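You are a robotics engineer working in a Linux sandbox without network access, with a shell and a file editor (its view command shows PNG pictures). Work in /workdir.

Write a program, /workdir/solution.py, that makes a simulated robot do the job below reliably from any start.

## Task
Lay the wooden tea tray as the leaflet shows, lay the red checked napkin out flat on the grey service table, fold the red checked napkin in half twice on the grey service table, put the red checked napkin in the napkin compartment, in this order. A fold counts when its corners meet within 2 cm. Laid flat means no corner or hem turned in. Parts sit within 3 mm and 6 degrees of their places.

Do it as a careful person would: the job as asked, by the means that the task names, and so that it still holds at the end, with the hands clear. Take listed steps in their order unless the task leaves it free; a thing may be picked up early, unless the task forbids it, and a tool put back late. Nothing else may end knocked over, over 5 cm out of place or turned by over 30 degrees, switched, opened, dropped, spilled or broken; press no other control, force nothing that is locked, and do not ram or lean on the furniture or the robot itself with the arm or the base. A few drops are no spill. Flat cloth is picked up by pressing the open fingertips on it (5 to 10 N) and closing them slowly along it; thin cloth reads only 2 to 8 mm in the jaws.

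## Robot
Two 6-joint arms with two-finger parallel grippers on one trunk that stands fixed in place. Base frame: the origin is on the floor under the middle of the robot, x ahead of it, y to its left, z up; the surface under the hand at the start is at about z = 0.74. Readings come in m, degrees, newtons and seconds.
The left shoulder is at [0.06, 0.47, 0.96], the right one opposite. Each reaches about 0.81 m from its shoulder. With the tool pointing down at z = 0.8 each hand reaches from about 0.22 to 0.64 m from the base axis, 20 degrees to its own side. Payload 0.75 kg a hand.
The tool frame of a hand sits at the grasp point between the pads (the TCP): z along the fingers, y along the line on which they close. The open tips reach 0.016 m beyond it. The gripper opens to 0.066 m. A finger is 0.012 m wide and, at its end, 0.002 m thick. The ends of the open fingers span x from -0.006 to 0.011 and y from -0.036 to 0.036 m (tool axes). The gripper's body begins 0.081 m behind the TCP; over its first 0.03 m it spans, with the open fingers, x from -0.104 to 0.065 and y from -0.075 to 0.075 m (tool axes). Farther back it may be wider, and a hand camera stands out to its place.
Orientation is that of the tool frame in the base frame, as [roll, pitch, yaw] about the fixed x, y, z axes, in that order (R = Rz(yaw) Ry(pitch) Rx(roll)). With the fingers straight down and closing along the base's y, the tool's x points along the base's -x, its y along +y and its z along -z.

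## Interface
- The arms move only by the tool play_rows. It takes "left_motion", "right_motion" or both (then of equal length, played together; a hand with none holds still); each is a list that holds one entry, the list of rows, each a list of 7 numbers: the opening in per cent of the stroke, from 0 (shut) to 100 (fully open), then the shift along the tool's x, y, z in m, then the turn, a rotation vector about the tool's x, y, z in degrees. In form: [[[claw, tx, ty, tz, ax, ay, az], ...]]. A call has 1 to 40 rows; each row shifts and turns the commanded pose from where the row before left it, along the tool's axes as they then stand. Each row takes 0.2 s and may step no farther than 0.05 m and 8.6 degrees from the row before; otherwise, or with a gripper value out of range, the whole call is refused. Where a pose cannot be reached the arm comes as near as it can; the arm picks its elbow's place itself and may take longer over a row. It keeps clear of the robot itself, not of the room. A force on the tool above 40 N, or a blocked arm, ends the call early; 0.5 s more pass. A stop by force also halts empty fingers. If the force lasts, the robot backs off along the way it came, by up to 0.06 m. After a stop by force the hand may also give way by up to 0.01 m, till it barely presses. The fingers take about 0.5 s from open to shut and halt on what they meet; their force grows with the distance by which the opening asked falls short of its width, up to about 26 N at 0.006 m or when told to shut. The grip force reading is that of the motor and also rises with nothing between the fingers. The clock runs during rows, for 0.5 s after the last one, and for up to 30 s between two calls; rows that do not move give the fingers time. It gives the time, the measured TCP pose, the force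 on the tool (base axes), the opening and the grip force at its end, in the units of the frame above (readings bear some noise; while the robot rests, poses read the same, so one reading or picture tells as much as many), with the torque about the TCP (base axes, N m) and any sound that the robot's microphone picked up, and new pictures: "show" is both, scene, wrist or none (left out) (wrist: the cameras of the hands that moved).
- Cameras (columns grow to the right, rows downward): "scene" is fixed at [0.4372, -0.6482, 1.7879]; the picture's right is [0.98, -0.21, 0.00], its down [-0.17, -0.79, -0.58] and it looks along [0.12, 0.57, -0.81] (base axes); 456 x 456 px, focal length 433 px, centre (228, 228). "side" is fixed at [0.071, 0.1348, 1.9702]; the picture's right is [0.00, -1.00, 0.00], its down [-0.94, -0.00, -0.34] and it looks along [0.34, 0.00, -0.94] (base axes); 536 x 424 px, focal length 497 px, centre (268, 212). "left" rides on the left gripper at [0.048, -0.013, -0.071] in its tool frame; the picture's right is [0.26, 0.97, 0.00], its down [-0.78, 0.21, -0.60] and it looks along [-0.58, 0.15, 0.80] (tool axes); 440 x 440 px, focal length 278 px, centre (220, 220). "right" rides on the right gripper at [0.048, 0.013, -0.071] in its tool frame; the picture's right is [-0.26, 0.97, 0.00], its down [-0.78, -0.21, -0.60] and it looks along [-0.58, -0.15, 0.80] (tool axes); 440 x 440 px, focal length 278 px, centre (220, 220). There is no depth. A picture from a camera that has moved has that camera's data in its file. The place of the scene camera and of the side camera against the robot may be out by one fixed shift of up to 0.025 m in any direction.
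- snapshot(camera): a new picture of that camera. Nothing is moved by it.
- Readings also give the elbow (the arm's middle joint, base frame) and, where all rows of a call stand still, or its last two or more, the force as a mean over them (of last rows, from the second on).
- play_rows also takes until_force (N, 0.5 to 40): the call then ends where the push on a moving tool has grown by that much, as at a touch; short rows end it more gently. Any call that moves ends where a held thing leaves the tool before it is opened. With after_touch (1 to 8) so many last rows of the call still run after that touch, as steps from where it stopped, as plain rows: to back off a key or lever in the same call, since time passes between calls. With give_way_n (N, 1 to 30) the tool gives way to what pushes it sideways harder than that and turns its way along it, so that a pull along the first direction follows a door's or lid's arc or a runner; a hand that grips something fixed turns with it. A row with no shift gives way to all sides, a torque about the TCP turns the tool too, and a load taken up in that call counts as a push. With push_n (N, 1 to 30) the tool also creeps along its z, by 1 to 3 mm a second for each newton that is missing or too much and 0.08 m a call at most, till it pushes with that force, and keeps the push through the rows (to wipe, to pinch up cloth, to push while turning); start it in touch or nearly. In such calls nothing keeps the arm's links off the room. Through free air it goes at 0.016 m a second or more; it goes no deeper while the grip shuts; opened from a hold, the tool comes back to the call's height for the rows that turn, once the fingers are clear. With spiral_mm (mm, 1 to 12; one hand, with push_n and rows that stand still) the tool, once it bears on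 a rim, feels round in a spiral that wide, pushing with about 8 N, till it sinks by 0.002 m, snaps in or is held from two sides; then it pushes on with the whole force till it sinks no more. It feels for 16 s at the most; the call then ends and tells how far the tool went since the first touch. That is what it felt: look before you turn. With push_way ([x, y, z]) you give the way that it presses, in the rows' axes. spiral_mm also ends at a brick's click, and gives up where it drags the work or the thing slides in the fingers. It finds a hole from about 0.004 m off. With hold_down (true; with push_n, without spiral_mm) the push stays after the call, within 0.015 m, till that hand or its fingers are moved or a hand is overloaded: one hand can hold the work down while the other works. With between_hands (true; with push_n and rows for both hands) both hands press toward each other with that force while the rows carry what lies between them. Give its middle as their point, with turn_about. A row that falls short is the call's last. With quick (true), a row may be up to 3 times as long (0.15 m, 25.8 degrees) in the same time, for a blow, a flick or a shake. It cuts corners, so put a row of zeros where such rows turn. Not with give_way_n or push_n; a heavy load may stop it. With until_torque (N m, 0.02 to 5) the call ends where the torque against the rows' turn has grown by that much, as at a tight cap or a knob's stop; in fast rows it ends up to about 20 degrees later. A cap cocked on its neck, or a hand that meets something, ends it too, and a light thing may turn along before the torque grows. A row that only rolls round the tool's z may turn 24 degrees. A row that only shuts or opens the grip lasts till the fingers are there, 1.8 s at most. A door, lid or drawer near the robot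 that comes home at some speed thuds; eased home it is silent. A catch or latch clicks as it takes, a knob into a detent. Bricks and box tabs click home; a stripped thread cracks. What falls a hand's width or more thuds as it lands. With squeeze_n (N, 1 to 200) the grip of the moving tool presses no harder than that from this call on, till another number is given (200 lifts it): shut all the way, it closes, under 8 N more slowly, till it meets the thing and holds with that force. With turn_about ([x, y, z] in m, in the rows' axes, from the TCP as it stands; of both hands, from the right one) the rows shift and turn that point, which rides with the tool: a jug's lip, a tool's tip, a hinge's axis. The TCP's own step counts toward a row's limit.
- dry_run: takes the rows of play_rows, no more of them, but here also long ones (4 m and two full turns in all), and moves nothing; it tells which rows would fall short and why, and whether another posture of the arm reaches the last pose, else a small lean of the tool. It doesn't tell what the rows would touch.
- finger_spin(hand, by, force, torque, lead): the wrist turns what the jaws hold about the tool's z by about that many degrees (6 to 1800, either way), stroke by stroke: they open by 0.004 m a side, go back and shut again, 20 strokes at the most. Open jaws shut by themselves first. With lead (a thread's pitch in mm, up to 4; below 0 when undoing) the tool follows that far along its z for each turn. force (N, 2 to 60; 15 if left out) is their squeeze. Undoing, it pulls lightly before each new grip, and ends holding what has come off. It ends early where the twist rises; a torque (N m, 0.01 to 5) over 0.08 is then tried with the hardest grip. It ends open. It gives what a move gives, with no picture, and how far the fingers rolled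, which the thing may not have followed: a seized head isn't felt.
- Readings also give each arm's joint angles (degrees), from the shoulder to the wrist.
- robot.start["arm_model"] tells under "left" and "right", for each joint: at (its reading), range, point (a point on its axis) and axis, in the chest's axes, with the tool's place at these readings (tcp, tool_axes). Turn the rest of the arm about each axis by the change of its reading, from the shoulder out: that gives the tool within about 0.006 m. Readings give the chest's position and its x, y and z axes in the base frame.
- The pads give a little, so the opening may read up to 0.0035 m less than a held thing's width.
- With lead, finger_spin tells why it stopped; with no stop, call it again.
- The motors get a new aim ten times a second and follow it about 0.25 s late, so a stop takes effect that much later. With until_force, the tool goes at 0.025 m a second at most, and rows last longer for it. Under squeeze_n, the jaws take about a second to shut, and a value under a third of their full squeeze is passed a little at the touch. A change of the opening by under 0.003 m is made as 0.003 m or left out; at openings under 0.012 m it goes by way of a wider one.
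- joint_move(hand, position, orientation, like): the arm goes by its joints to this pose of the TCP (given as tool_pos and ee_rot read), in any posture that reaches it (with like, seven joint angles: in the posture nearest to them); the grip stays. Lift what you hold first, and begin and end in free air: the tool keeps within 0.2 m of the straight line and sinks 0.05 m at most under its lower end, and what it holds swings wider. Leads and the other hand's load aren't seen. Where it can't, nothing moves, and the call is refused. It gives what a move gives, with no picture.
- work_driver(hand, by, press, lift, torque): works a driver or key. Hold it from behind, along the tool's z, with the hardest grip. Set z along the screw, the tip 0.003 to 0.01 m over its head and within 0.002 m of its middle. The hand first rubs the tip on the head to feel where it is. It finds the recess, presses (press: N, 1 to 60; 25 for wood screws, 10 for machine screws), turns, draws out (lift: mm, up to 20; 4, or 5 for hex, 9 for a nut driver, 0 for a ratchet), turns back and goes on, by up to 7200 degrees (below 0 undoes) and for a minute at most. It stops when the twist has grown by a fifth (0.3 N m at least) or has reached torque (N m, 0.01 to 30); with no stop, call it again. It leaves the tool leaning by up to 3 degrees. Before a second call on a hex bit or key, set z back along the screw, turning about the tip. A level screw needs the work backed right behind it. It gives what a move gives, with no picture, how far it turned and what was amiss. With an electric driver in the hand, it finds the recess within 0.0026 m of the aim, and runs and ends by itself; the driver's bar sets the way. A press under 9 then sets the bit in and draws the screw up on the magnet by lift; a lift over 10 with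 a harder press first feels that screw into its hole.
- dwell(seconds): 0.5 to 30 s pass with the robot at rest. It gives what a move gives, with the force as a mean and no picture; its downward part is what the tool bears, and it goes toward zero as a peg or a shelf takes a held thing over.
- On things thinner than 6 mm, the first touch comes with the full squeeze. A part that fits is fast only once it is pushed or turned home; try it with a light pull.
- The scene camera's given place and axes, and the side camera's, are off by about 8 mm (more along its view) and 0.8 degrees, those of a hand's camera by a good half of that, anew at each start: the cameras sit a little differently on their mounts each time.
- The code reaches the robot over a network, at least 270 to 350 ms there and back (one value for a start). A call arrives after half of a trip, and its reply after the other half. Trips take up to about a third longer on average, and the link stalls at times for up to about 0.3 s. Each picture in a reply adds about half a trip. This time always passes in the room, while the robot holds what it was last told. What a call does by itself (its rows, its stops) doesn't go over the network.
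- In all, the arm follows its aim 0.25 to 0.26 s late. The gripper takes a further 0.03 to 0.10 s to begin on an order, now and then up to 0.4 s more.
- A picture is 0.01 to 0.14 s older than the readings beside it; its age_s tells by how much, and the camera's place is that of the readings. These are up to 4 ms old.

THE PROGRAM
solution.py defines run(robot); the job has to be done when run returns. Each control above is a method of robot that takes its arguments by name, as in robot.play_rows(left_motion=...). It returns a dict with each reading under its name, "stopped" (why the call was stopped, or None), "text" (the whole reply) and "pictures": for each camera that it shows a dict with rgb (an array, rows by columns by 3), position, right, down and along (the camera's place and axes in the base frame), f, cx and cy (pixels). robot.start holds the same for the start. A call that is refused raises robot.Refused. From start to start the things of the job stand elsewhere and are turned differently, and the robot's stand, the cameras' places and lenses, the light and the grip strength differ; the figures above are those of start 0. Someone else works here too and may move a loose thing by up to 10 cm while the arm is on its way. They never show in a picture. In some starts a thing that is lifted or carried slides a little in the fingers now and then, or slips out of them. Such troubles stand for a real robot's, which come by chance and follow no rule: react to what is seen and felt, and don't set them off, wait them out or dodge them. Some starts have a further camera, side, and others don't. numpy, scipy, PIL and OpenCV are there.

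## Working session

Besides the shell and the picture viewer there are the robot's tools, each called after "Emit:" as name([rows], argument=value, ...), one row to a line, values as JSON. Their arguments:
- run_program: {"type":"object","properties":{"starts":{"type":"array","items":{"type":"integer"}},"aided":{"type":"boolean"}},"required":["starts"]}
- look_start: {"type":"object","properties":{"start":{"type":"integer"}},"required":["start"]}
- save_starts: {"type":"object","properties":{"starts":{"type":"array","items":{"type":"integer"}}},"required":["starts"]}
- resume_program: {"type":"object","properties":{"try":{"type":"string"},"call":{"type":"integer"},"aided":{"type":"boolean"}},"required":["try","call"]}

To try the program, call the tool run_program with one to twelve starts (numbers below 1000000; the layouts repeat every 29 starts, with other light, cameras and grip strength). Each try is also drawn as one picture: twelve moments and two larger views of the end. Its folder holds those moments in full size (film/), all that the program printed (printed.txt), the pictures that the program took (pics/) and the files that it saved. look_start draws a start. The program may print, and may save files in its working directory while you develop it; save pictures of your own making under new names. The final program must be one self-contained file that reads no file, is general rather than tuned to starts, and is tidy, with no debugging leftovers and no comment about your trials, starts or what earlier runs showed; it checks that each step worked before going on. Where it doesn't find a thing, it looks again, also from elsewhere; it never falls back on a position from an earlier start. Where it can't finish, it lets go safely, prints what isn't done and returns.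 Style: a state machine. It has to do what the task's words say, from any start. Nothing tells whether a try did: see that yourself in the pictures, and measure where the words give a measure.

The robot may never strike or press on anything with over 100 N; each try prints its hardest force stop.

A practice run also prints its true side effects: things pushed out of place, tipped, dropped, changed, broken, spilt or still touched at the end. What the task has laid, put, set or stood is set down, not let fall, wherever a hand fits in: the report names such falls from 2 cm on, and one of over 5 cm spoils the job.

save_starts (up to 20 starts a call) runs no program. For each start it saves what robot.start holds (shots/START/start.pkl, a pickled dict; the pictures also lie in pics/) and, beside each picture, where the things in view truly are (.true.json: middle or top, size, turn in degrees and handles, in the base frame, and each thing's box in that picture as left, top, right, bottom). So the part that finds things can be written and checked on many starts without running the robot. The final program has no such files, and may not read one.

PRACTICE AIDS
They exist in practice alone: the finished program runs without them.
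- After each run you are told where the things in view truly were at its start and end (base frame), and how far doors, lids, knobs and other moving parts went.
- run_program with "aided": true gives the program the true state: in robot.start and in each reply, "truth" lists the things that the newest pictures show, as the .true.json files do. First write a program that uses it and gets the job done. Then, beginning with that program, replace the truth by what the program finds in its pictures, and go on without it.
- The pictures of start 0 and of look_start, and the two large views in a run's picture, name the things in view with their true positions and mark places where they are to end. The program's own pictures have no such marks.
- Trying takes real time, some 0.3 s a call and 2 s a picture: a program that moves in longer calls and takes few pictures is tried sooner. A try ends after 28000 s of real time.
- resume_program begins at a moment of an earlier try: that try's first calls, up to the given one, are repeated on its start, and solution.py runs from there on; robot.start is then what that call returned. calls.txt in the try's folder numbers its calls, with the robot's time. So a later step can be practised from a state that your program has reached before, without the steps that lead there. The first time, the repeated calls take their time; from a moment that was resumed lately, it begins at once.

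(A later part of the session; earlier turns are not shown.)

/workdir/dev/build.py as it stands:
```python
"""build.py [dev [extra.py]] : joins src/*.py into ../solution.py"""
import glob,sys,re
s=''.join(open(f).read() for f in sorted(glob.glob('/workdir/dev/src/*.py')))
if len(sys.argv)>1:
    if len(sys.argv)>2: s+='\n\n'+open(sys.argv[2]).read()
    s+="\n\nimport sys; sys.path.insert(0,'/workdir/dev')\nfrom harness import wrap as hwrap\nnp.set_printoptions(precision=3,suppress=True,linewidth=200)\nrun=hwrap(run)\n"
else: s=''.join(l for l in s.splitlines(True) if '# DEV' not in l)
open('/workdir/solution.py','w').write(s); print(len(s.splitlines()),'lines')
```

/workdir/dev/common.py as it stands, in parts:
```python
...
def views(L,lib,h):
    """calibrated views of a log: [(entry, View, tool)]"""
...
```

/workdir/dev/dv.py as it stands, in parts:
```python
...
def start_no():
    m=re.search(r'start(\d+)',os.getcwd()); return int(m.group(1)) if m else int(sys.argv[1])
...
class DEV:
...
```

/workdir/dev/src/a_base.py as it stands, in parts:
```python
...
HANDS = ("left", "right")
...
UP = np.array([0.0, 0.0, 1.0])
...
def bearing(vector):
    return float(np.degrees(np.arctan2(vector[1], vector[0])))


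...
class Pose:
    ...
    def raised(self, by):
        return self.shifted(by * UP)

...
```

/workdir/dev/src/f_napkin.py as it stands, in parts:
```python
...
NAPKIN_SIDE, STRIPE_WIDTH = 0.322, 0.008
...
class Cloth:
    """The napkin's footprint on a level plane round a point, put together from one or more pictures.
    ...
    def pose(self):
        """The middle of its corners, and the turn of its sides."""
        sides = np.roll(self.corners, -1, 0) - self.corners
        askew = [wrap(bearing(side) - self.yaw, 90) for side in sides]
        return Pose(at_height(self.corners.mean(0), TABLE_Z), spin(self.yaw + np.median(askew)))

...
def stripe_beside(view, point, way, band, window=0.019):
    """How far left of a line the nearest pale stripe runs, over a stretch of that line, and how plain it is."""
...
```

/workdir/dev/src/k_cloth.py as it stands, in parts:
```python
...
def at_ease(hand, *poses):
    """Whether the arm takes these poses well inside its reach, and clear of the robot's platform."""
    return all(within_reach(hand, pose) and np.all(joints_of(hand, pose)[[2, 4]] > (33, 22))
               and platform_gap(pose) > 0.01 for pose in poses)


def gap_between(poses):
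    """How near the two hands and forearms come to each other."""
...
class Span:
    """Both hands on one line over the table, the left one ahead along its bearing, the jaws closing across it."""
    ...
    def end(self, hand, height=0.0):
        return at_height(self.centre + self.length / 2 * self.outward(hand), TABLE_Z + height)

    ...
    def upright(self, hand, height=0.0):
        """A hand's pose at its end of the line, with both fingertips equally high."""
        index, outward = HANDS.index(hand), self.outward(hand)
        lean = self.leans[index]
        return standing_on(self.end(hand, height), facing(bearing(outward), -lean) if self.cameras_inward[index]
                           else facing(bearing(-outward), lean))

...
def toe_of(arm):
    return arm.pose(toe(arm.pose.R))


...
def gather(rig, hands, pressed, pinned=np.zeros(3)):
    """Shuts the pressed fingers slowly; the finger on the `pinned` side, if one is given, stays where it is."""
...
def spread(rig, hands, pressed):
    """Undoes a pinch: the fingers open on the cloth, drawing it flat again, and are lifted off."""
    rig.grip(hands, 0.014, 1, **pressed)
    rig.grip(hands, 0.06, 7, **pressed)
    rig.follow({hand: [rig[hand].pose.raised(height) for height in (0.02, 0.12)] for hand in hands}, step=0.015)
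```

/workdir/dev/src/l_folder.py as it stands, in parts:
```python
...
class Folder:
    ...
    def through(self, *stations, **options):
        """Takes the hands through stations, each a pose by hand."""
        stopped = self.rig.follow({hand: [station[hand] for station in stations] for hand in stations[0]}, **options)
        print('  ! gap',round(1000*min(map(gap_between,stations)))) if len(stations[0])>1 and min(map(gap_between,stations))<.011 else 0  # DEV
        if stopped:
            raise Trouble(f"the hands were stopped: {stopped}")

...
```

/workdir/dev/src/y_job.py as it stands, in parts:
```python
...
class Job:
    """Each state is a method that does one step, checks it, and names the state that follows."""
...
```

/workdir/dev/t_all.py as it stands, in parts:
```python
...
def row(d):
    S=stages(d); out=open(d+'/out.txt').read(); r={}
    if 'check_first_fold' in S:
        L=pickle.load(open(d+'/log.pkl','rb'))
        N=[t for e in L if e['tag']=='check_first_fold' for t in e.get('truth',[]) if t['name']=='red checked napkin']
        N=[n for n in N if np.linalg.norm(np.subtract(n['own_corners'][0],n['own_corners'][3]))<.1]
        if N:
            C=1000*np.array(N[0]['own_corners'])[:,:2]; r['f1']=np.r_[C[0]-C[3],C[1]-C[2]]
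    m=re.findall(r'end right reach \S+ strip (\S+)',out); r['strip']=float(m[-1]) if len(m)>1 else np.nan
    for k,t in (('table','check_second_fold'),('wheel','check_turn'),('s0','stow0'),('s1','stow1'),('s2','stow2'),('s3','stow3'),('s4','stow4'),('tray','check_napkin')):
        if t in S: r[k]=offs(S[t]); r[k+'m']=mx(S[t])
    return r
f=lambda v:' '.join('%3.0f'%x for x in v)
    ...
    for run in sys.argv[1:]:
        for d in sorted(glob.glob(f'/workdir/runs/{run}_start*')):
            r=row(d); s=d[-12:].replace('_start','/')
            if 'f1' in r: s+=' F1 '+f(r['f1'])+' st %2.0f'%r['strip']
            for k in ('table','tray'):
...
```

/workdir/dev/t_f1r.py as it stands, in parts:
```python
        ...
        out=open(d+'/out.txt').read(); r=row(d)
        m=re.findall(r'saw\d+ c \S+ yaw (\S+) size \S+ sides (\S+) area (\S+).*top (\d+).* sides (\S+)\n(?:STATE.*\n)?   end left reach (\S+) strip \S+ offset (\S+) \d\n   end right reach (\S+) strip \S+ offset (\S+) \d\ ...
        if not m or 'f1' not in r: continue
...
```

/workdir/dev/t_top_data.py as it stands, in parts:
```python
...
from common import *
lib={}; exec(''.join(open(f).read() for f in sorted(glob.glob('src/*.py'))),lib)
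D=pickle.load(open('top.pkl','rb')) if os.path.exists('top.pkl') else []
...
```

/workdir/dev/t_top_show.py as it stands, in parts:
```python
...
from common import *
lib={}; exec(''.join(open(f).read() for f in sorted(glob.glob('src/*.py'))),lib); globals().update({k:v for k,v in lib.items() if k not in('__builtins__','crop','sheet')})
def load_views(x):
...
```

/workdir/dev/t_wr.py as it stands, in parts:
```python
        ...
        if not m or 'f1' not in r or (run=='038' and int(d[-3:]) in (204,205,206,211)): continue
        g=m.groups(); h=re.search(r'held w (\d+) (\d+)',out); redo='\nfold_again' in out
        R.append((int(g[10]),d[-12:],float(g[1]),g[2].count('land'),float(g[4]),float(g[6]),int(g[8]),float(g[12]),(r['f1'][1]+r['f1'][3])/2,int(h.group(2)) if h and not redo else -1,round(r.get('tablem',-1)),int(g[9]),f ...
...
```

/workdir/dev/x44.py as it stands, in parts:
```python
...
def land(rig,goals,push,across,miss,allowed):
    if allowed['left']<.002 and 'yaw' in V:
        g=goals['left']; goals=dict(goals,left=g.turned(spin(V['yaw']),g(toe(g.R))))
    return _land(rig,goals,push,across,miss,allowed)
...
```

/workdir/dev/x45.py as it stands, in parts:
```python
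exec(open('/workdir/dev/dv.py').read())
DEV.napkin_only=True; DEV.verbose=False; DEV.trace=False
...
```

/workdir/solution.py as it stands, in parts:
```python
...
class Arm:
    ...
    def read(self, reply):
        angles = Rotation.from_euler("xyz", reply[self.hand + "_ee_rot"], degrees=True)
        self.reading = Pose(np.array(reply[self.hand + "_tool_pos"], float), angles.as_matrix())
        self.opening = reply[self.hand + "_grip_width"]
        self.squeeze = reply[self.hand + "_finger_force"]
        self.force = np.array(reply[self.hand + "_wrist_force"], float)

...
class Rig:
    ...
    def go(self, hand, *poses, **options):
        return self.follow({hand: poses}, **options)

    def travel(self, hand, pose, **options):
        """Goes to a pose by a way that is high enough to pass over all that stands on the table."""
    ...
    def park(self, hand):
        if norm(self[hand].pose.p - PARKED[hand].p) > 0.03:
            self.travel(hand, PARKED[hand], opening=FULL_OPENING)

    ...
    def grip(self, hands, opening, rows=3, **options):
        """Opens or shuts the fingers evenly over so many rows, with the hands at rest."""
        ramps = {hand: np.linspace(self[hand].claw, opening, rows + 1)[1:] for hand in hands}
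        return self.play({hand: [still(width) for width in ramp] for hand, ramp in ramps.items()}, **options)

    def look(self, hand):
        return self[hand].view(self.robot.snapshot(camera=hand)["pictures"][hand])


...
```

View /workdir/view/a.png

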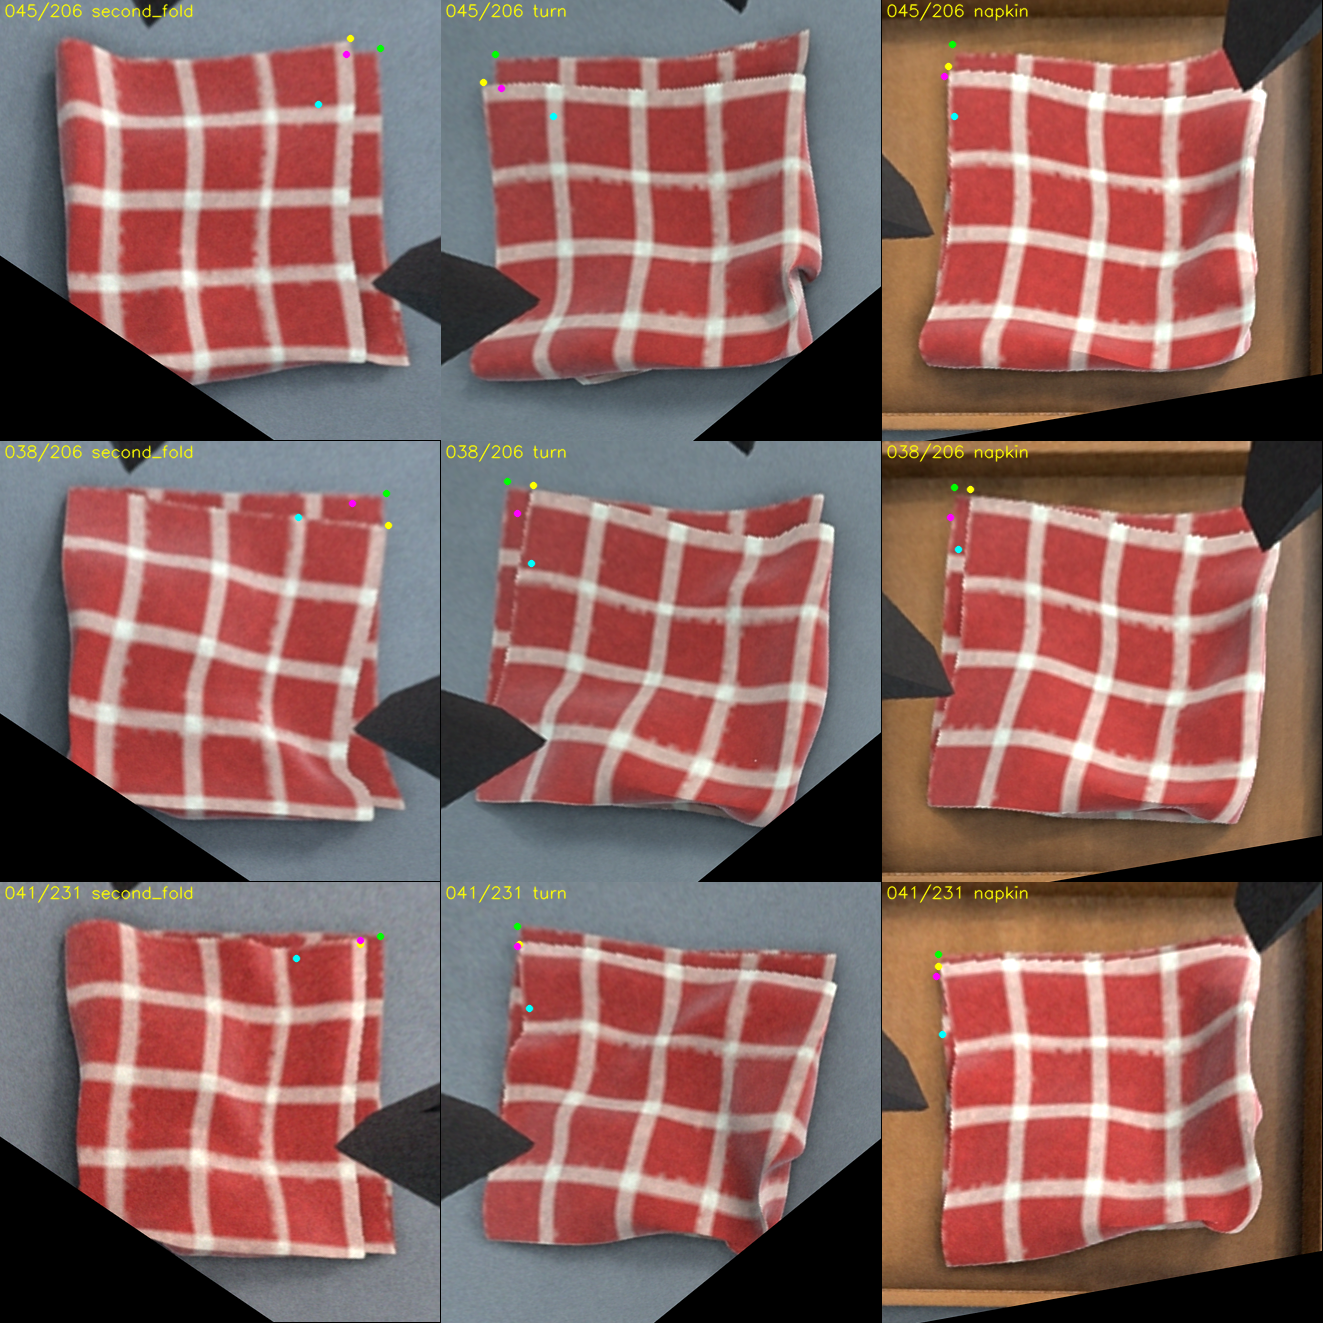

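```bash
cd /workdir/dev; cat > t_w2.py <<'EOF'
import sys,glob,re
from t_all import *
R=[]
for run in sys.argv[1:]:
    for d in sorted(glob.glob(f'/workdir/runs/{run}_start*')):
        out=open(d+'/out.txt').read(); r=row(d)
        m=re.findall(r'held w (\d+) (\d+)',out); s=re.findall(r'shut w (\d+) (\d+)',out); al=re.findall(r'balanced (\S+) (\S+) along (\S+) (\S+) \((\S+), (\S+)\)',out)
        if 'table' not in r or not m or not al: continue
        R.append((int(m[-1][1]),int(m[-1][0]),s[-1],d[-12:].replace('_start','/'),r['strip'],al[-1],r['tablem'],r.get('traym',0),f(r['table'][[0,3,2,1],0]),f(r['f1'])))
for x in sorted(R): print('R%2d L%2d'%x[:2],'shut',*x[2],x[3],'st %2.0f'%x[4],'miss',*x[5][:2],'al',*x[5][2:4],'M %3.0f %3.0f'%x[6:8],'a',x[8],'F1',x[9])
EOF
python3 t_w2.py 036 037 038 040 041 044 045
```

```text
R14 L17 shut 17 31 041/209 st  6 miss 0.5 -1.0 al 0.5 1.2 M 170   0 a  72 -95 -40  63 F1  -8  14  -8  12
R15 L22 shut 25 25 037/207 st 14 miss -1.2 3.3 al 0.7 1.0 M  30  28 a -19  11  11  -3 F1  -9   4  -4   2
R18 L15 shut 27 18 037/213 st 12 miss -0.7 1.3 al 0.2 -0.9 M  17  13 a   0  -3   8  -6 F1 -11   3  -2   3
R18 L16 shut 35 21 044/224 st 14 miss 0.5 -0.5 al 0.8 -0.6 M  20  11 a  -4   6   7  -8 F1  -4   5  -2   7
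R18 L18 shut 18 46 045/230 st 12 miss -1.2 0.0 al 1.4 -1.0 M  14  20 a   5  -1  -0  -3 F1  -8   6  -1   6
R18 L21 shut 24 18 041/230 st 14 miss -0.2 0.4 al 0.9 -0.4 M  16  18 a   4   3   3 -11 F1  -9   4   0   5
R18 L37 shut 40 18 045/206 st 14 miss 0.8 0.2 al 0.3 0.6 M  42  36 a -17  -1  16   2 F1  -8   5   0   5
R19 L15 shut 34 43 045/207 st 14 miss -0.5 1.8 al 1.2 0.7 M  12  10 a   1  -2   6  -6 F1  -7   4  -1   4
R20 L16 shut 16 20 041/231 st 16 miss -0.2 1.7 al 0.4 2.0 M  43  40 a -27   6  16   5 F1  -6  -5   6   1
R21 L16 shut 28 44 040/224 st 15 miss -0.5 3.0 al 0.7 1.6 M  12  16 a   3  -4   5  -4 F1  -3   6   0   6
R21 L16 shut 28 46 045/224 st 12 miss -0.7 0.2 al -0.5 0.2 M  13  16 a   2  -2  -1   0 F1  -6   6  -1   5
R21 L21 shut 21 24 038/204 st 13 miss 0.3 2.2 al 0.8 0.8 M 168   0 a  72 -94 -43  65 F1  -7   6  -3   6
R21 L21 shut 21 24 045/213 st 14 miss -1.0 2.0 al 0.1 1.4 M   9   8 a  -1  -3   6  -1 F1  -8   3  -2   5
R21 L21 shut 21 49 040/228 st 14 miss 1.5 -3.6 al -2.0 1.9 M  11  12 a  -1  -4   4   1 F1  -5   2  -1   7
R21 L21 shut 26 34 036/192 st 10 miss -1.7 0.7 al -0.8 0.5 M  16  15 a   2  -3  -1   1 F1  -8  10  -3   7
R22 L14 shut 14 22 037/203 st 13 miss 0.3 0.6 al 1.3 0.9 M  16   9 a   4   3  -2  -5 F1  -8   6  -4   5
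R22 L18 shut 18 22 044/206 st 16 miss 0.3 -0.4 al -0.8 0.5 M  15  10 a  -8  -1   5   3 F1  -5   6   1   5
R22 L18 shut 18 24 041/212 st 15 miss 0.0 0.6 al 1.5 -1.4 M  15  13 a   4   2   1  -6 F1  -7   1   5   5
R22 L18 shut 47 63 038/206 st 17 miss -0.2 -0.8 al -0.3 1.2 M  46  31 a -29  -2  15  16 F1  -5   6   1   5
R22 L19 shut 19 24 045/210 st 14 miss -1.0 0.2 al -0.6 1.6 M   9  10 a  -2  -2   6  -2 F1  -7   4   2   5
R22 L19 shut 19 26 036/188 st 14 miss -1.5 -1.1 al 0.3 0.9 M  15  14 a  -3  -5   5   3 F1  -9   5  -2   6
R22 L19 shut 22 24 037/210 st 14 miss -1.0 4.2 al -1.4 2.0 M  15  18 a   2   6   1  -9 F1  -4   4   2   7
R22 L19 shut 26 26 036/180 st 13 miss 0.3 0.6 al -1.3 1.2 M   9   7 a   3  -1   1  -3 F1 -12   7   0   6
R22 L22 shut 31 46 038/211 st 12 miss 0.0 0.4 al 0.8 1.0 M  38  29 a -19  -2  12   9 F1  -5   7  -4   8
R23 L23 shut 47 42 044/218 st 14 miss 0.3 3.2 al -0.2 1.9 M  19  22 a   2  -6  -5   9 F1  -9   3   1   6
R24 L15 shut 27 24 038/213 st 14 miss -0.7 1.6 al -1.0 0.4 M  11  12 a  -5   3   3  -2 F1  -8   2   0   3
R24 L17 shut 37 27 045/221 st 12 miss 0.0 2.6 al -1.0 0.3 M  10   8 a   2  -2   2  -3 F1 -10   7  -1   5
R24 L18 shut 28 38 044/204 st 12 miss 0.5 1.7 al 0.6 0.3 M  17  16 a  -4  -4  10  -2 F1  -8   5  -2   5
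R24 L18 shut 33 26 037/211 st 13 miss 0.5 0.6 al -0.9 1.3 M  10   8 a   2   0   3  -5 F1  -5   4  -2   4
R24 L18 shut 64 28 044/217 st 14 miss 0.0 2.3 al 0.3 1.1 M  18  17 a  -4  -9   8   4 F1 -13   4   3   3
R24 L19 shut 19 24 044/210 st 15 miss -0.5 1.2 al 0.2 1.9 M  15  12 a   1  -8   7  -0 F1  -5   5   1   6
R24 L19 shut 29 24 /036/44 st 14 miss -0.5 3.9 al -0.6 0.2 M  14  13 a   3  -6   7  -3 F1  -5   3  -1   6
R24 L22 shut 36 26 041/215 st 14 miss -0.5 0.7 al -0.5 -0.7 M  13  15 a   3  -8   4   1 F1  -7   4   0   4
R26 L21 shut 23 26 041/218 st 14 miss 0.0 2.9 al 0.4 0.4 M  15  25 a   5  -0   1  -6 F1 -10   2   5   5
R26 L21 shut 23 31 045/218 st 14 miss -1.5 1.6 al 2.2 0.5 M  15  19 a   3  -2   2  -3 F1 -11   2   4   4
R28 L16 shut 18 34 038/214 st 12 miss -1.7 3.3 al 0.2 1.1 M   9  16 a  -4   3   4  -3 F1   0   5   0  14
R28 L20 shut 24 24 040/231 st 14 miss -0.5 2.0 al 0.4 2.1 M  17  22 a  -2  -0   1   2 F1 -10   1   3   1
R30 L17 shut 24 32 038/169 st 12 miss -0.7 3.7 al -0.8 1.1 M  15   8 a  -4  -4   8   0 F1  -6   4  -1   7
R30 L21 shut 21 30 036/134 st 12 miss -1.2 3.5 al 2.4 1.9 M  13  18 a   6   0  -4  -3 F1  -9   2  -1   1
R32 L18 shut 18 35 038/212 st 12 miss -1.0 4.5 al -0.7 0.9 M  12   9 a   0  -3   7  -3 F1  -7   2   0   5
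R34 L17 shut 36 36 040/229 st 16 miss -0.7 2.7 al -0.9 1.6 M  10  12 a  -3  -1   5  -0 F1  -8   5  -3  11
R35 L18 shut 18 38 045/204 st 12 miss -1.0 1.6 al 0.1 0.1 M  10  12 a  -1   3   1  -4 F1  -9   5  -3   5
R35 L18 shut 21 38 041/228 st 14 miss -1.5 2.2 al -1.0 2.8 M  14  21 a   5   2  -1  -7 F1  -4   3   1   7
R35 L20 shut 20 40 037/206 st 14 miss 0.5 3.5 al 0.2 3.0 M  11  16 a   5  -1   1  -4 F1  -6   6  -3   6
R36 L14 shut 18 43 045/203 st 12 miss -2.0 2.5 al 1.1 2.3 M  10  13 a   2   0  -1  -2 F1  -7   5  -3   5
R36 L16 shut 36 40 040/217 st 14 miss -1.0 2.3 al 0.8 -0.0 M  16   8 a  -4  -4   7   1 F1 -10   4   3   4
R37 L16 shut 26 45 044/212 st 14 miss -0.2 2.5 al 0.5 2.5 M  14   7 a  -6   4   4  -2 F1  -7   1   0   5
R37 L17 shut 44 37 044/221 st 12 miss 0.8 -0.0 al 0.4 0.9 M  24   0 a  14   1  -8  -8 F1  -7   7  -2   5
R37 L18 shut 18 43 037/212 st 14 miss -1.2 1.1 al 1.0 -0.7 M  21   4 a -10  -1   8   3 F1  -5   4  -1   7
R37 L19 shut 41 41 038/205 st 20 miss 0.0 -0.0 al 2.5 0.8 M  40  35 a -11  -9  23  -2 F1   1   2   3   4
R37 L20 shut 20 41 041/221 st 10 miss 0.3 2.3 al -0.9 -1.3 M  12  18 a   5  -1   1  -5 F1  -7   9  -3   6
R37 L21 shut 23 41 041/224 st 10 miss -1.0 3.4 al 0.8 2.5 M  14  16 a   6  -1  -2  -3 F1  -5   6  -5   6
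R38 L18 shut 18 46 037/204 st 12 miss -1.0 -0.1 al 0.6 -0.7 M  12  14 a   4  -1   1  -4 F1  -9   6  -5   6
R38 L19 shut 22 38 /036/15 st 14 miss -1.5 2.3 al -1.6 1.1 M   9   9 a   1   1   3  -5 F1  -8   2   0   6
R38 L21 shut 24 43 045/212 st 12 miss 1.3 4.2 al 0.8 2.4 M   9  17 a   0   1   2  -4 F1  -7   2  -1   5
R39 L18 shut 102 114 036/130 st 12 miss 0.0 1.2 al -1.3 0.9 M  16  21 a   7   0  -5  -3 F1 -10   5  -3   5
R39 L18 shut 51 42 044/213 st 14 miss -1.2 2.4 al 1.7 0.9 M  22  22 a  -1 -14   8   7 F1  -8   2  -1   4
R40 L14 shut 25 47 038/203 st 14 miss 0.0 -2.0 al 1.0 0.5 M  10  11 a   1   2  -1  -2 F1  -6   4  -1   4
R40 L14 shut 32 47 044/203 st 13 miss -0.2 4.1 al -0.1 1.6 M   9  11 a   2  -3   3  -2 F1  -9   6  -2   6
R40 L15 shut 22 43 038/207 st 14 miss -2.0 0.9 al 1.6 -1.4 M   8  14 a  -0  -1   3  -2 F1  -8   4  -1   4
R40 L15 shut 28 40 041/207 st 14 miss -0.2 3.0 al -1.0 0.1 M   9   9 a   1  -3   4  -2 F1  -8   4  -2   5
R40 L16 shut 16 40 045/217 st 13 miss -1.0 1.2 al -0.5 0.5 M  10  16 a   4  -2   1  -2 F1  -9   5  -2   6
R40 L18 shut 31 37 040/227 st 15 miss -1.5 2.9 al 1.1 0.9 M  24   9 a -14   7   9  -1 F1  -2   7  -2  13
R40 L20 shut 22 44 037/214 st 16 miss -0.5 0.7 al -2.4 0.5 M  11  13 a   1   3   3  -6 F1  -3   7   1  12
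R40 L20 shut 22 48 041/217 st 12 miss -1.0 1.6 al 0.6 0.7 M  13  22 a   7  -2  -1  -3 F1 -10   5  -3   6
R41 L20 shut 20 48 037/209 st 14 miss 0.0 2.5 al 0.1 2.6 M  15  12 a   5  -3   5  -6 F1 -10   4   2   3
R41 L20 shut 24 41 038/209 st 14 miss -0.2 5.0 al -0.0 0.3 M  11  14 a   0   4   2  -6 F1 -10   5   0   5
R42 L18 shut 18 46 044/230 st 12 miss -1.5 1.4 al 0.6 1.5 M  19  21 a   3   9  -2 -10 F1  -8   4  -1   5
R42 L18 shut 36 47 040/218 st 14 miss 2.8 0.1 al -0.6 1.6 M  10  13 a   4  -2   1  -3 F1 -10   2   2   6
R42 L20 shut 23 47 /036/38 st 13 miss 0.0 2.5 al -1.6 -0.3 M  11  13 a   1   1   3  -5 F1  -6   2   2   5
R42 L23 shut 23 49 036/179 st 12 miss -0.5 2.0 al -0.6 3.3 M  14  19 a   6  -1  -0  -4 F1  -7   2   0   5
R43 L18 shut 18 50 041/203 st 13 miss -1.2 2.4 al -0.1 1.6 M   8  14 a  -2   4   0  -3 F1  -7   5  -2   5
R43 L19 shut 24 51 038/210 st 16 miss -1.5 -0.3 al 0.6 1.0 M   9   6 a   1  -2   2  -2 F1  -6   2   0   5
R43 L19 shut 34 47 044/207 st 15 miss 0.8 4.0 al 0.6 0.4 M   6   8 a   1  -2  -0   2 F1  -5   5  -1   6
R44 L17 shut 39 46 040/215 st 14 miss 0.5 3.2 al 0.2 2.3 M   8   5 a   0  -2   3  -2 F1  -6   5   0   5
R44 L19 shut 30 44 037/205 st 15 miss 0.5 -1.6 al 0.5 0.3 M  10 255 a  -2   1   4  -2 F1  -6   3   3   6
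R46 L18 shut 18 53 040/230 st 14 miss -0.2 2.7 al 0.9 1.0 M  11  19 a  -0   0   1  -2 F1 -10   5   2   5
R48 L17 shut 27 48 040/221 st 14 miss -1.0 4.2 al -0.1 0.3 M  12  17 a   4  -1  -2  -1 F1  -9   8  -1   5
```

```bash
cd /workdir/dev; cat src/c_fingers.py; grep -n "HAND_BALLS" -A8 src/i_handling.py | head -50; cat > t_ln.py <<'EOF'
from common import *
lib={}; exec(''.join(open(f).read() for f in sorted(glob.glob('src/*.py'))),lib); globals().update({k:v for k,v in lib.items() if k not in('__builtins__','crop','sheet')})
for cx,cy in ((.372,.06),(.39,.06),(.372,.03),(.34,.03)):
  for cams in ((True,False),(True,True),(False,True),(False,False)):
    s=Span(np.array([cx,cy,.74]),0,.137,(0,0),cams); o=[]
    for r in range(0,26,2):
        ok=[]
        for l in range(-20,31,2):
            t=replace(s,leans=(l,r)); P={h:t.upright(h) for h in HANDS}
            if all(at_ease(h,p,p.raised(.055)) for h,p in P.items()) and gap_between(P)>.014: ok.append(l)
        if ok: o.append('%d:%d..%d'%(r,ok[0],ok[-1]))
    e=[r for r in range(-10,30,2) if at_ease('right',replace(s,leans=(0,r)).upright('right'))]
    print(cx,cy,cams,o[:5],'right alone from',e[:1])
EOF
python3 t_ln.py
```

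```text
# ---------------------------------------------------------------- the hand as its camera sees it

FULL_OPENING = 0.066
TIP = np.array([0.003, 0.0, 0.015])     # middle between the finger ends, in the tool frame


def finger_outline(opening):
    """The straight silhouette edges near both finger ends, in the tool frame."""
    parts = []
    for side in (1, -1):
        def at(x, y, z):
            return x, side * (opening / 2 + y), z
        parts += [segment(at(0.0085, 0.0025, 0.014), at(0.0146, 0.0155, -0.016), (1, 0, 0), 1, count=20),
                  segment(at(-0.00185, 0.0001, 0.014), at(-0.01615, 0.004, -0.026), (0, -side, 0), 1, count=24),
                  segment(at(0.007, 0.0, 0.0151), at(-0.001, 0.0, 0.01495), (0, -side, 0), 1, count=8)]
    return sum(parts[1:], parts[0])


def hide_fingers(view, tool, opening):
    """Marks the parts of a hand camera's picture that the fingers cover."""
    mask = np.zeros(view.clear.shape, np.uint8)
    tip = [(0.0083, 0.0, 0.015), (0.0083, 0.0022, 0.015), (-0.0016, 0.0, 0.015), (-0.0016, 0.0022, 0.015)]
    shank = [(0.0185, 0.024, -0.035), (0.0185, 0.0, -0.035), (-0.025, 0.0065, -0.051), (-0.025, 0.03, -0.051)]
    root = [(0.0185, 0.0, -0.029), (0.0185, 0.06, -0.029), (0.02, 0.0, -0.06), (-0.03, 0.008, -0.075),
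            (-0.03, 0.06, -0.075), (0.02, 0.06, -0.06)]
    for side in (1, -1):
        for corners in (tip + shank, root):
            points = (np.array(corners) + [0, opening / 2, 0]) * [1, side, 1]
            hull = cv2.convexHull(np.round(view.project(tool(points))).astype(np.int32))
            cv2.fillConvexPoly(mask, hull, 1)
    view.clear = 1 - cv2.dilate(mask, np.ones((5, 5), np.uint8)).astype(np.float32)


def locate_camera(picture, given_mount, opening):
    """The true place of a hand camera in the tool frame, from where it sees the fingers."""
    view, outline, still = View(picture, given_mount), finger_outline(opening), Pose(np.zeros(3))
    smooth = cv2.GaussianBlur(view.channels[LIGHT], (0, 0), 1.5)
    normal = edge_profiles(view, outline, still, 1)[1]
    shifts = np.stack(np.meshgrid(*[np.arange(-0.012, 0.0121, 0.001)] * 3), -1).reshape(-1, 1, 3)
    pixels = view.project(outline.points + shifts)
    rise = np.clip(sample(smooth, pixels + normal) - sample(smooth, pixels - normal), -0.1, 0.1).sum(1)
    fit = fit_outline(view, lambda _: outline, Pose(shifts[np.argmax(rise), 0]),
                      [0.004] * 3 + [0.4] * 3, (6, 4, 2, 2), still)
    return fit.pose.inverse() @ given_mount, fit.support
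5:HAND_BALLS = np.array([[0, y, -0.095, 0.024] for y in (-0.052, -0.026, 0, 0.026, 0.052)]
6-                      + [[-0.045, 0, -0.105, 0.025], [-0.078, 0, -0.1, 0.03], [0.048, 0, -0.078, 0.022],
7-                         [0, 0, -0.135, 0.035], [0, 0, -0.17, 0.03], [0, 0, -0.2, 0.035]])
8-FINGER_BALLS = np.array([[0.003, 0.003, 0.008, 0.008], [0, 0.008, -0.012, 0.014], [-0.002, 0.013, -0.04, 0.022]])
9-PLATFORM_FRONT, PLATFORM_TOP = 0.178, 0.83
10-CARRY_HEIGHT = 0.036
11-
12-
13-def hand_balls(pose, opening):
--
16:    balls = np.concatenate([HAND_BALLS, finger, finger * [1, -1, 1, 1]])
17-    return pose(balls[:, :3]), balls[:, 3]
18-
19-
20-def part_balls(part, pose):
21-    """Centres and radii of balls that reach as low and as wide as a part."""
22-    along, radii = np.array(part.bulk).T
23-    return pose(np.stack([along, 0 * along, radii], 1)), radii
24-
0.372 0.06 (True, False) ['20:-8..8', '22:-10..8', '24:-12..8'] right alone from [4]
0.372 0.06 (True, True) ['4:8..8', '6:8..8'] right alone from [2]
0.372 0.06 (False, True) [] right alone from [2]
0.372 0.06 (False, False) [] right alone from [4]
0.39 0.06 (True, False) ['20:-8..2', '22:-10..2', '24:-12..2'] right alone from [10]
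0.39 0.06 (True, True) ['10:-2..2', '12:-6..2', '14:-10..2'] right alone from [8]
0.39 0.06 (False, True) [] right alone from [8]
0.39 0.06 (False, False) [] right alone from [10]
0.372 0.03 (True, False) ['20:-8..-4', '22:-10..-4', '24:-12..-4'] right alone from [-10]
0.372 0.03 (True, True) [] right alone from [-10]
0.372 0.03 (False, True) [] right alone from [-10]
0.372 0.03 (False, False) [] right alone from [-10]
0.34 0.03 (True, False) [] right alone from [-10]
0.34 0.03 (True, True) [] right alone from [-10]
0.34 0.03 (False, True) [] right alone from [-10]
0.34 0.03 (False, False) [] right alone from [-10]
```

```bash
cd /workdir/dev; cat > x46.py <<'EOF'
exec(open('/workdir/dev/dv.py').read())
DEV.napkin_only=True; DEV.verbose=False; DEV.trace=False
STARTS=[203,207,210,212,217,218,221,224,230,213,204,206]
K=STARTS.index(start_no())
VS=[(20,.0025,10),(20,0.0,6),(8,.0055,6),(8,.0025,6)]
def fold_again(self):
    f,rig,cloth=self.folder,self.rig,self.cloth
    rig.park('left'); pose=cloth.pose; far,left=pose.R[:,0],pose.R[:,1]; opening=.05; res=[]
    for t in range(4):
        lean,d,push=VS[(K+t)%4]; rig.robot.tag=f'trial{t}'
        span=Span(pose.p-.003*far,bearing(far),.15,(0,20),(True,False))
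        rig.travel('right',span.pose('right',.055),opening=opening,rest=1,show=True); view=rig.views['right']; end=span.end('right')
        reach,strip=Cloth([view],end,.1).edge(end,-far,.018); edge=end-reach*far
        edge=edge+stripe_beside(view,edge,far,(strip+.011,strip+.02))[0]*np.cross(UP,far)+STRIPE_WIDTH/2*left
        span=replace(span,leans=(0,lean)).through(span.end('left'),edge+(np.clip(strip,.008,.018)-d)*far-.001*left)
        miss=lambda h:(toe_of(rig[h])-span.end(h))@left
        pressed=land(rig,{'right':span.upright('right')},push,left,miss,{'right':.003}); m=miss('right'); al=(toe_of(rig['right'])-span.end('right'))@far
        rig.look('right'); gather(rig,['right'],pressed); w0=rig['right'].opening; p0=rig['right'].pose
        rig.go('right',p0.raised(.03),opening=0.0,step=.01,rest=2,show=True); w1=rig['right'].opening
        rig.go('right',p0.raised(.008),p0.raised(-.002),step=.01,rest=1); rig.grip(['right'],0.0,3,**dict(pressed,push_n=5)); spread(rig,['right'],dict(pressed,push_n=5))
        res.append('V%d st%.0f m%.1f al%.1f w%.0f>%.0f'%((K+t)%4,strip*1000,m*1000,al*1000,w0*1e4,w1*1e4)); print('RES',t,res[-1])
    return 'done'
Job.fold_again=fold_again
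EOF
python3 build.py dev x46.py; cat harness.py | head -70; cat mock.py | head -30
```

```text
2029 lines
"""Development only: records every reply of the robot."""
import pickle, time, sys, traceback, numpy as np, cv2
class Rec:
    def __init__(s,robot):
        s._r=robot; s.truth={}; s.fresh={}; s.start=robot.start; s.Refused=robot.Refused; s.log=[]; s.tag='start'; s.n=0; s.last=robot.start
        s._add('start',{},robot.start,0)
    def _add(s,name,kw,r,dt):
        e={k:v for k,v in r.items() if k!='pictures'}
        e['pictures']={c:dict({k:v for k,v in p.items() if k!='rgb'},png=cv2.imencode('.png',p['rgb'],[cv2.IMWRITE_PNG_COMPRESSION,1])[1]) for c,p in r.get('pictures',{}).items()}
        e.update(call=name,kw=kw,tag=s.tag,real=dt,n=s.n)
        if name=='snapshot':
            for k,v in s.last.items():
                if k not in e: e[k]=v
        else: s.last={k:v for k,v in r.items() if k not in('pictures','truth')}
        if 'truth' in r: s.truth={**s.truth,**{t['name']:t for t in r['truth']}}; s.fresh={t['name']:t for t in r['truth']}
        s.log.append(e)
    def note(s,**kw): s.log[-1].setdefault('notes',{}).update(kw)
    def __getattr__(s,name):
        f=getattr(s._r,name)
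        def g(**kw):
            t=time.time(); r=f(**kw); s.n+=1; s._add(name,kw,r,time.time()-t); return r
        return g
    def save(s): pickle.dump(s.log,open('log.pkl','wb'))
def wrap(fn):
    def run(robot):
        r=Rec(robot); out=sys.stdout; f=open('out.txt','w'); sys.stdout=f; t=time.time()
        try: fn(r)
        except Exception: traceback.print_exc(file=f); traceback.print_exc(file=out)
        finally:
            sys.stdout=out; f.close(); r.save()
            L=open('out.txt').read().strip().split('\n'); print(L[-1][:200],'| real %.0f'%(time.time()-t))
    return run
"""Smoke test: perfect arms, start pictures only."""
import sys, runpy, os, copy
from common import *
from scipy.spatial.transform import Rotation as Rot
import lib as B
class Refused(Exception): pass
class Mock:
    Refused=Refused
    def __init__(s,k):
        k%=29; s.start=load(k); s.start["truth"]=list(truth(k).values()); s.s=dict(s.start); s.n=0
        s.dir={h:np.zeros(6) for h in('left','right')}
    def reply(s,cams):
        r={k:v for k,v in s.s.items() if k!='arm_model'}; r['pictures']={c:s.start['pictures'][c] for c in cams}; r['text']='time'; s.n+=1
        assert s.n<3000
        return r
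    def play_rows(s,left_motion=None,right_motion=None,show='none',**kw):
        import json; json.dumps([left_motion,right_motion,kw]); moved=[]
        if left_motion and right_motion: assert len(left_motion[0])==len(right_motion[0])
        for h,m in(('left',left_motion),('right',right_motion)):
            if not m: continue
            moved.append(h); assert 1<=len(m[0])<=40,len(m[0])
            p=np.array(s.s[h+'_tool_pos']); R=Rot.from_euler('xyz',s.s[h+'_ee_rot'],degrees=True)
            j=B.joints_of(h,B.Pose(p,R.as_matrix())); c=B.pose_of(h,j+B.joint_lag(j,s.dir[h]))
            for r in m[0]:
                assert 0<=r[0]<=100 and np.linalg.norm(r[1:4])<=0.05 and np.linalg.norm(r[4:])<=8.6,r
                c=c@B.Pose(np.array(r[1:4]),B.turn(r[4:])); cj=B.joints_of(h,c); k=cj
                for _ in range(3): lo,hi=cj-B.joint_lag(k,np.ones(6)),cj-B.joint_lag(k,-np.ones(6)); k=np.clip(j,lo,hi)
                j=k; s.dir[h]=1-2*(j-lo)/(hi-lo)
            P=B.pose_of(h,j); p,R=P.p,Rot.from_matrix(P.R)
            s.s[h+'_tool_pos']=list(p); s.s[h+'_ee_rot']=list(R.as_euler('xyz',degrees=True)); s.s[h+'_grip_width']=max(r[0]*0.00066,0.002)
```

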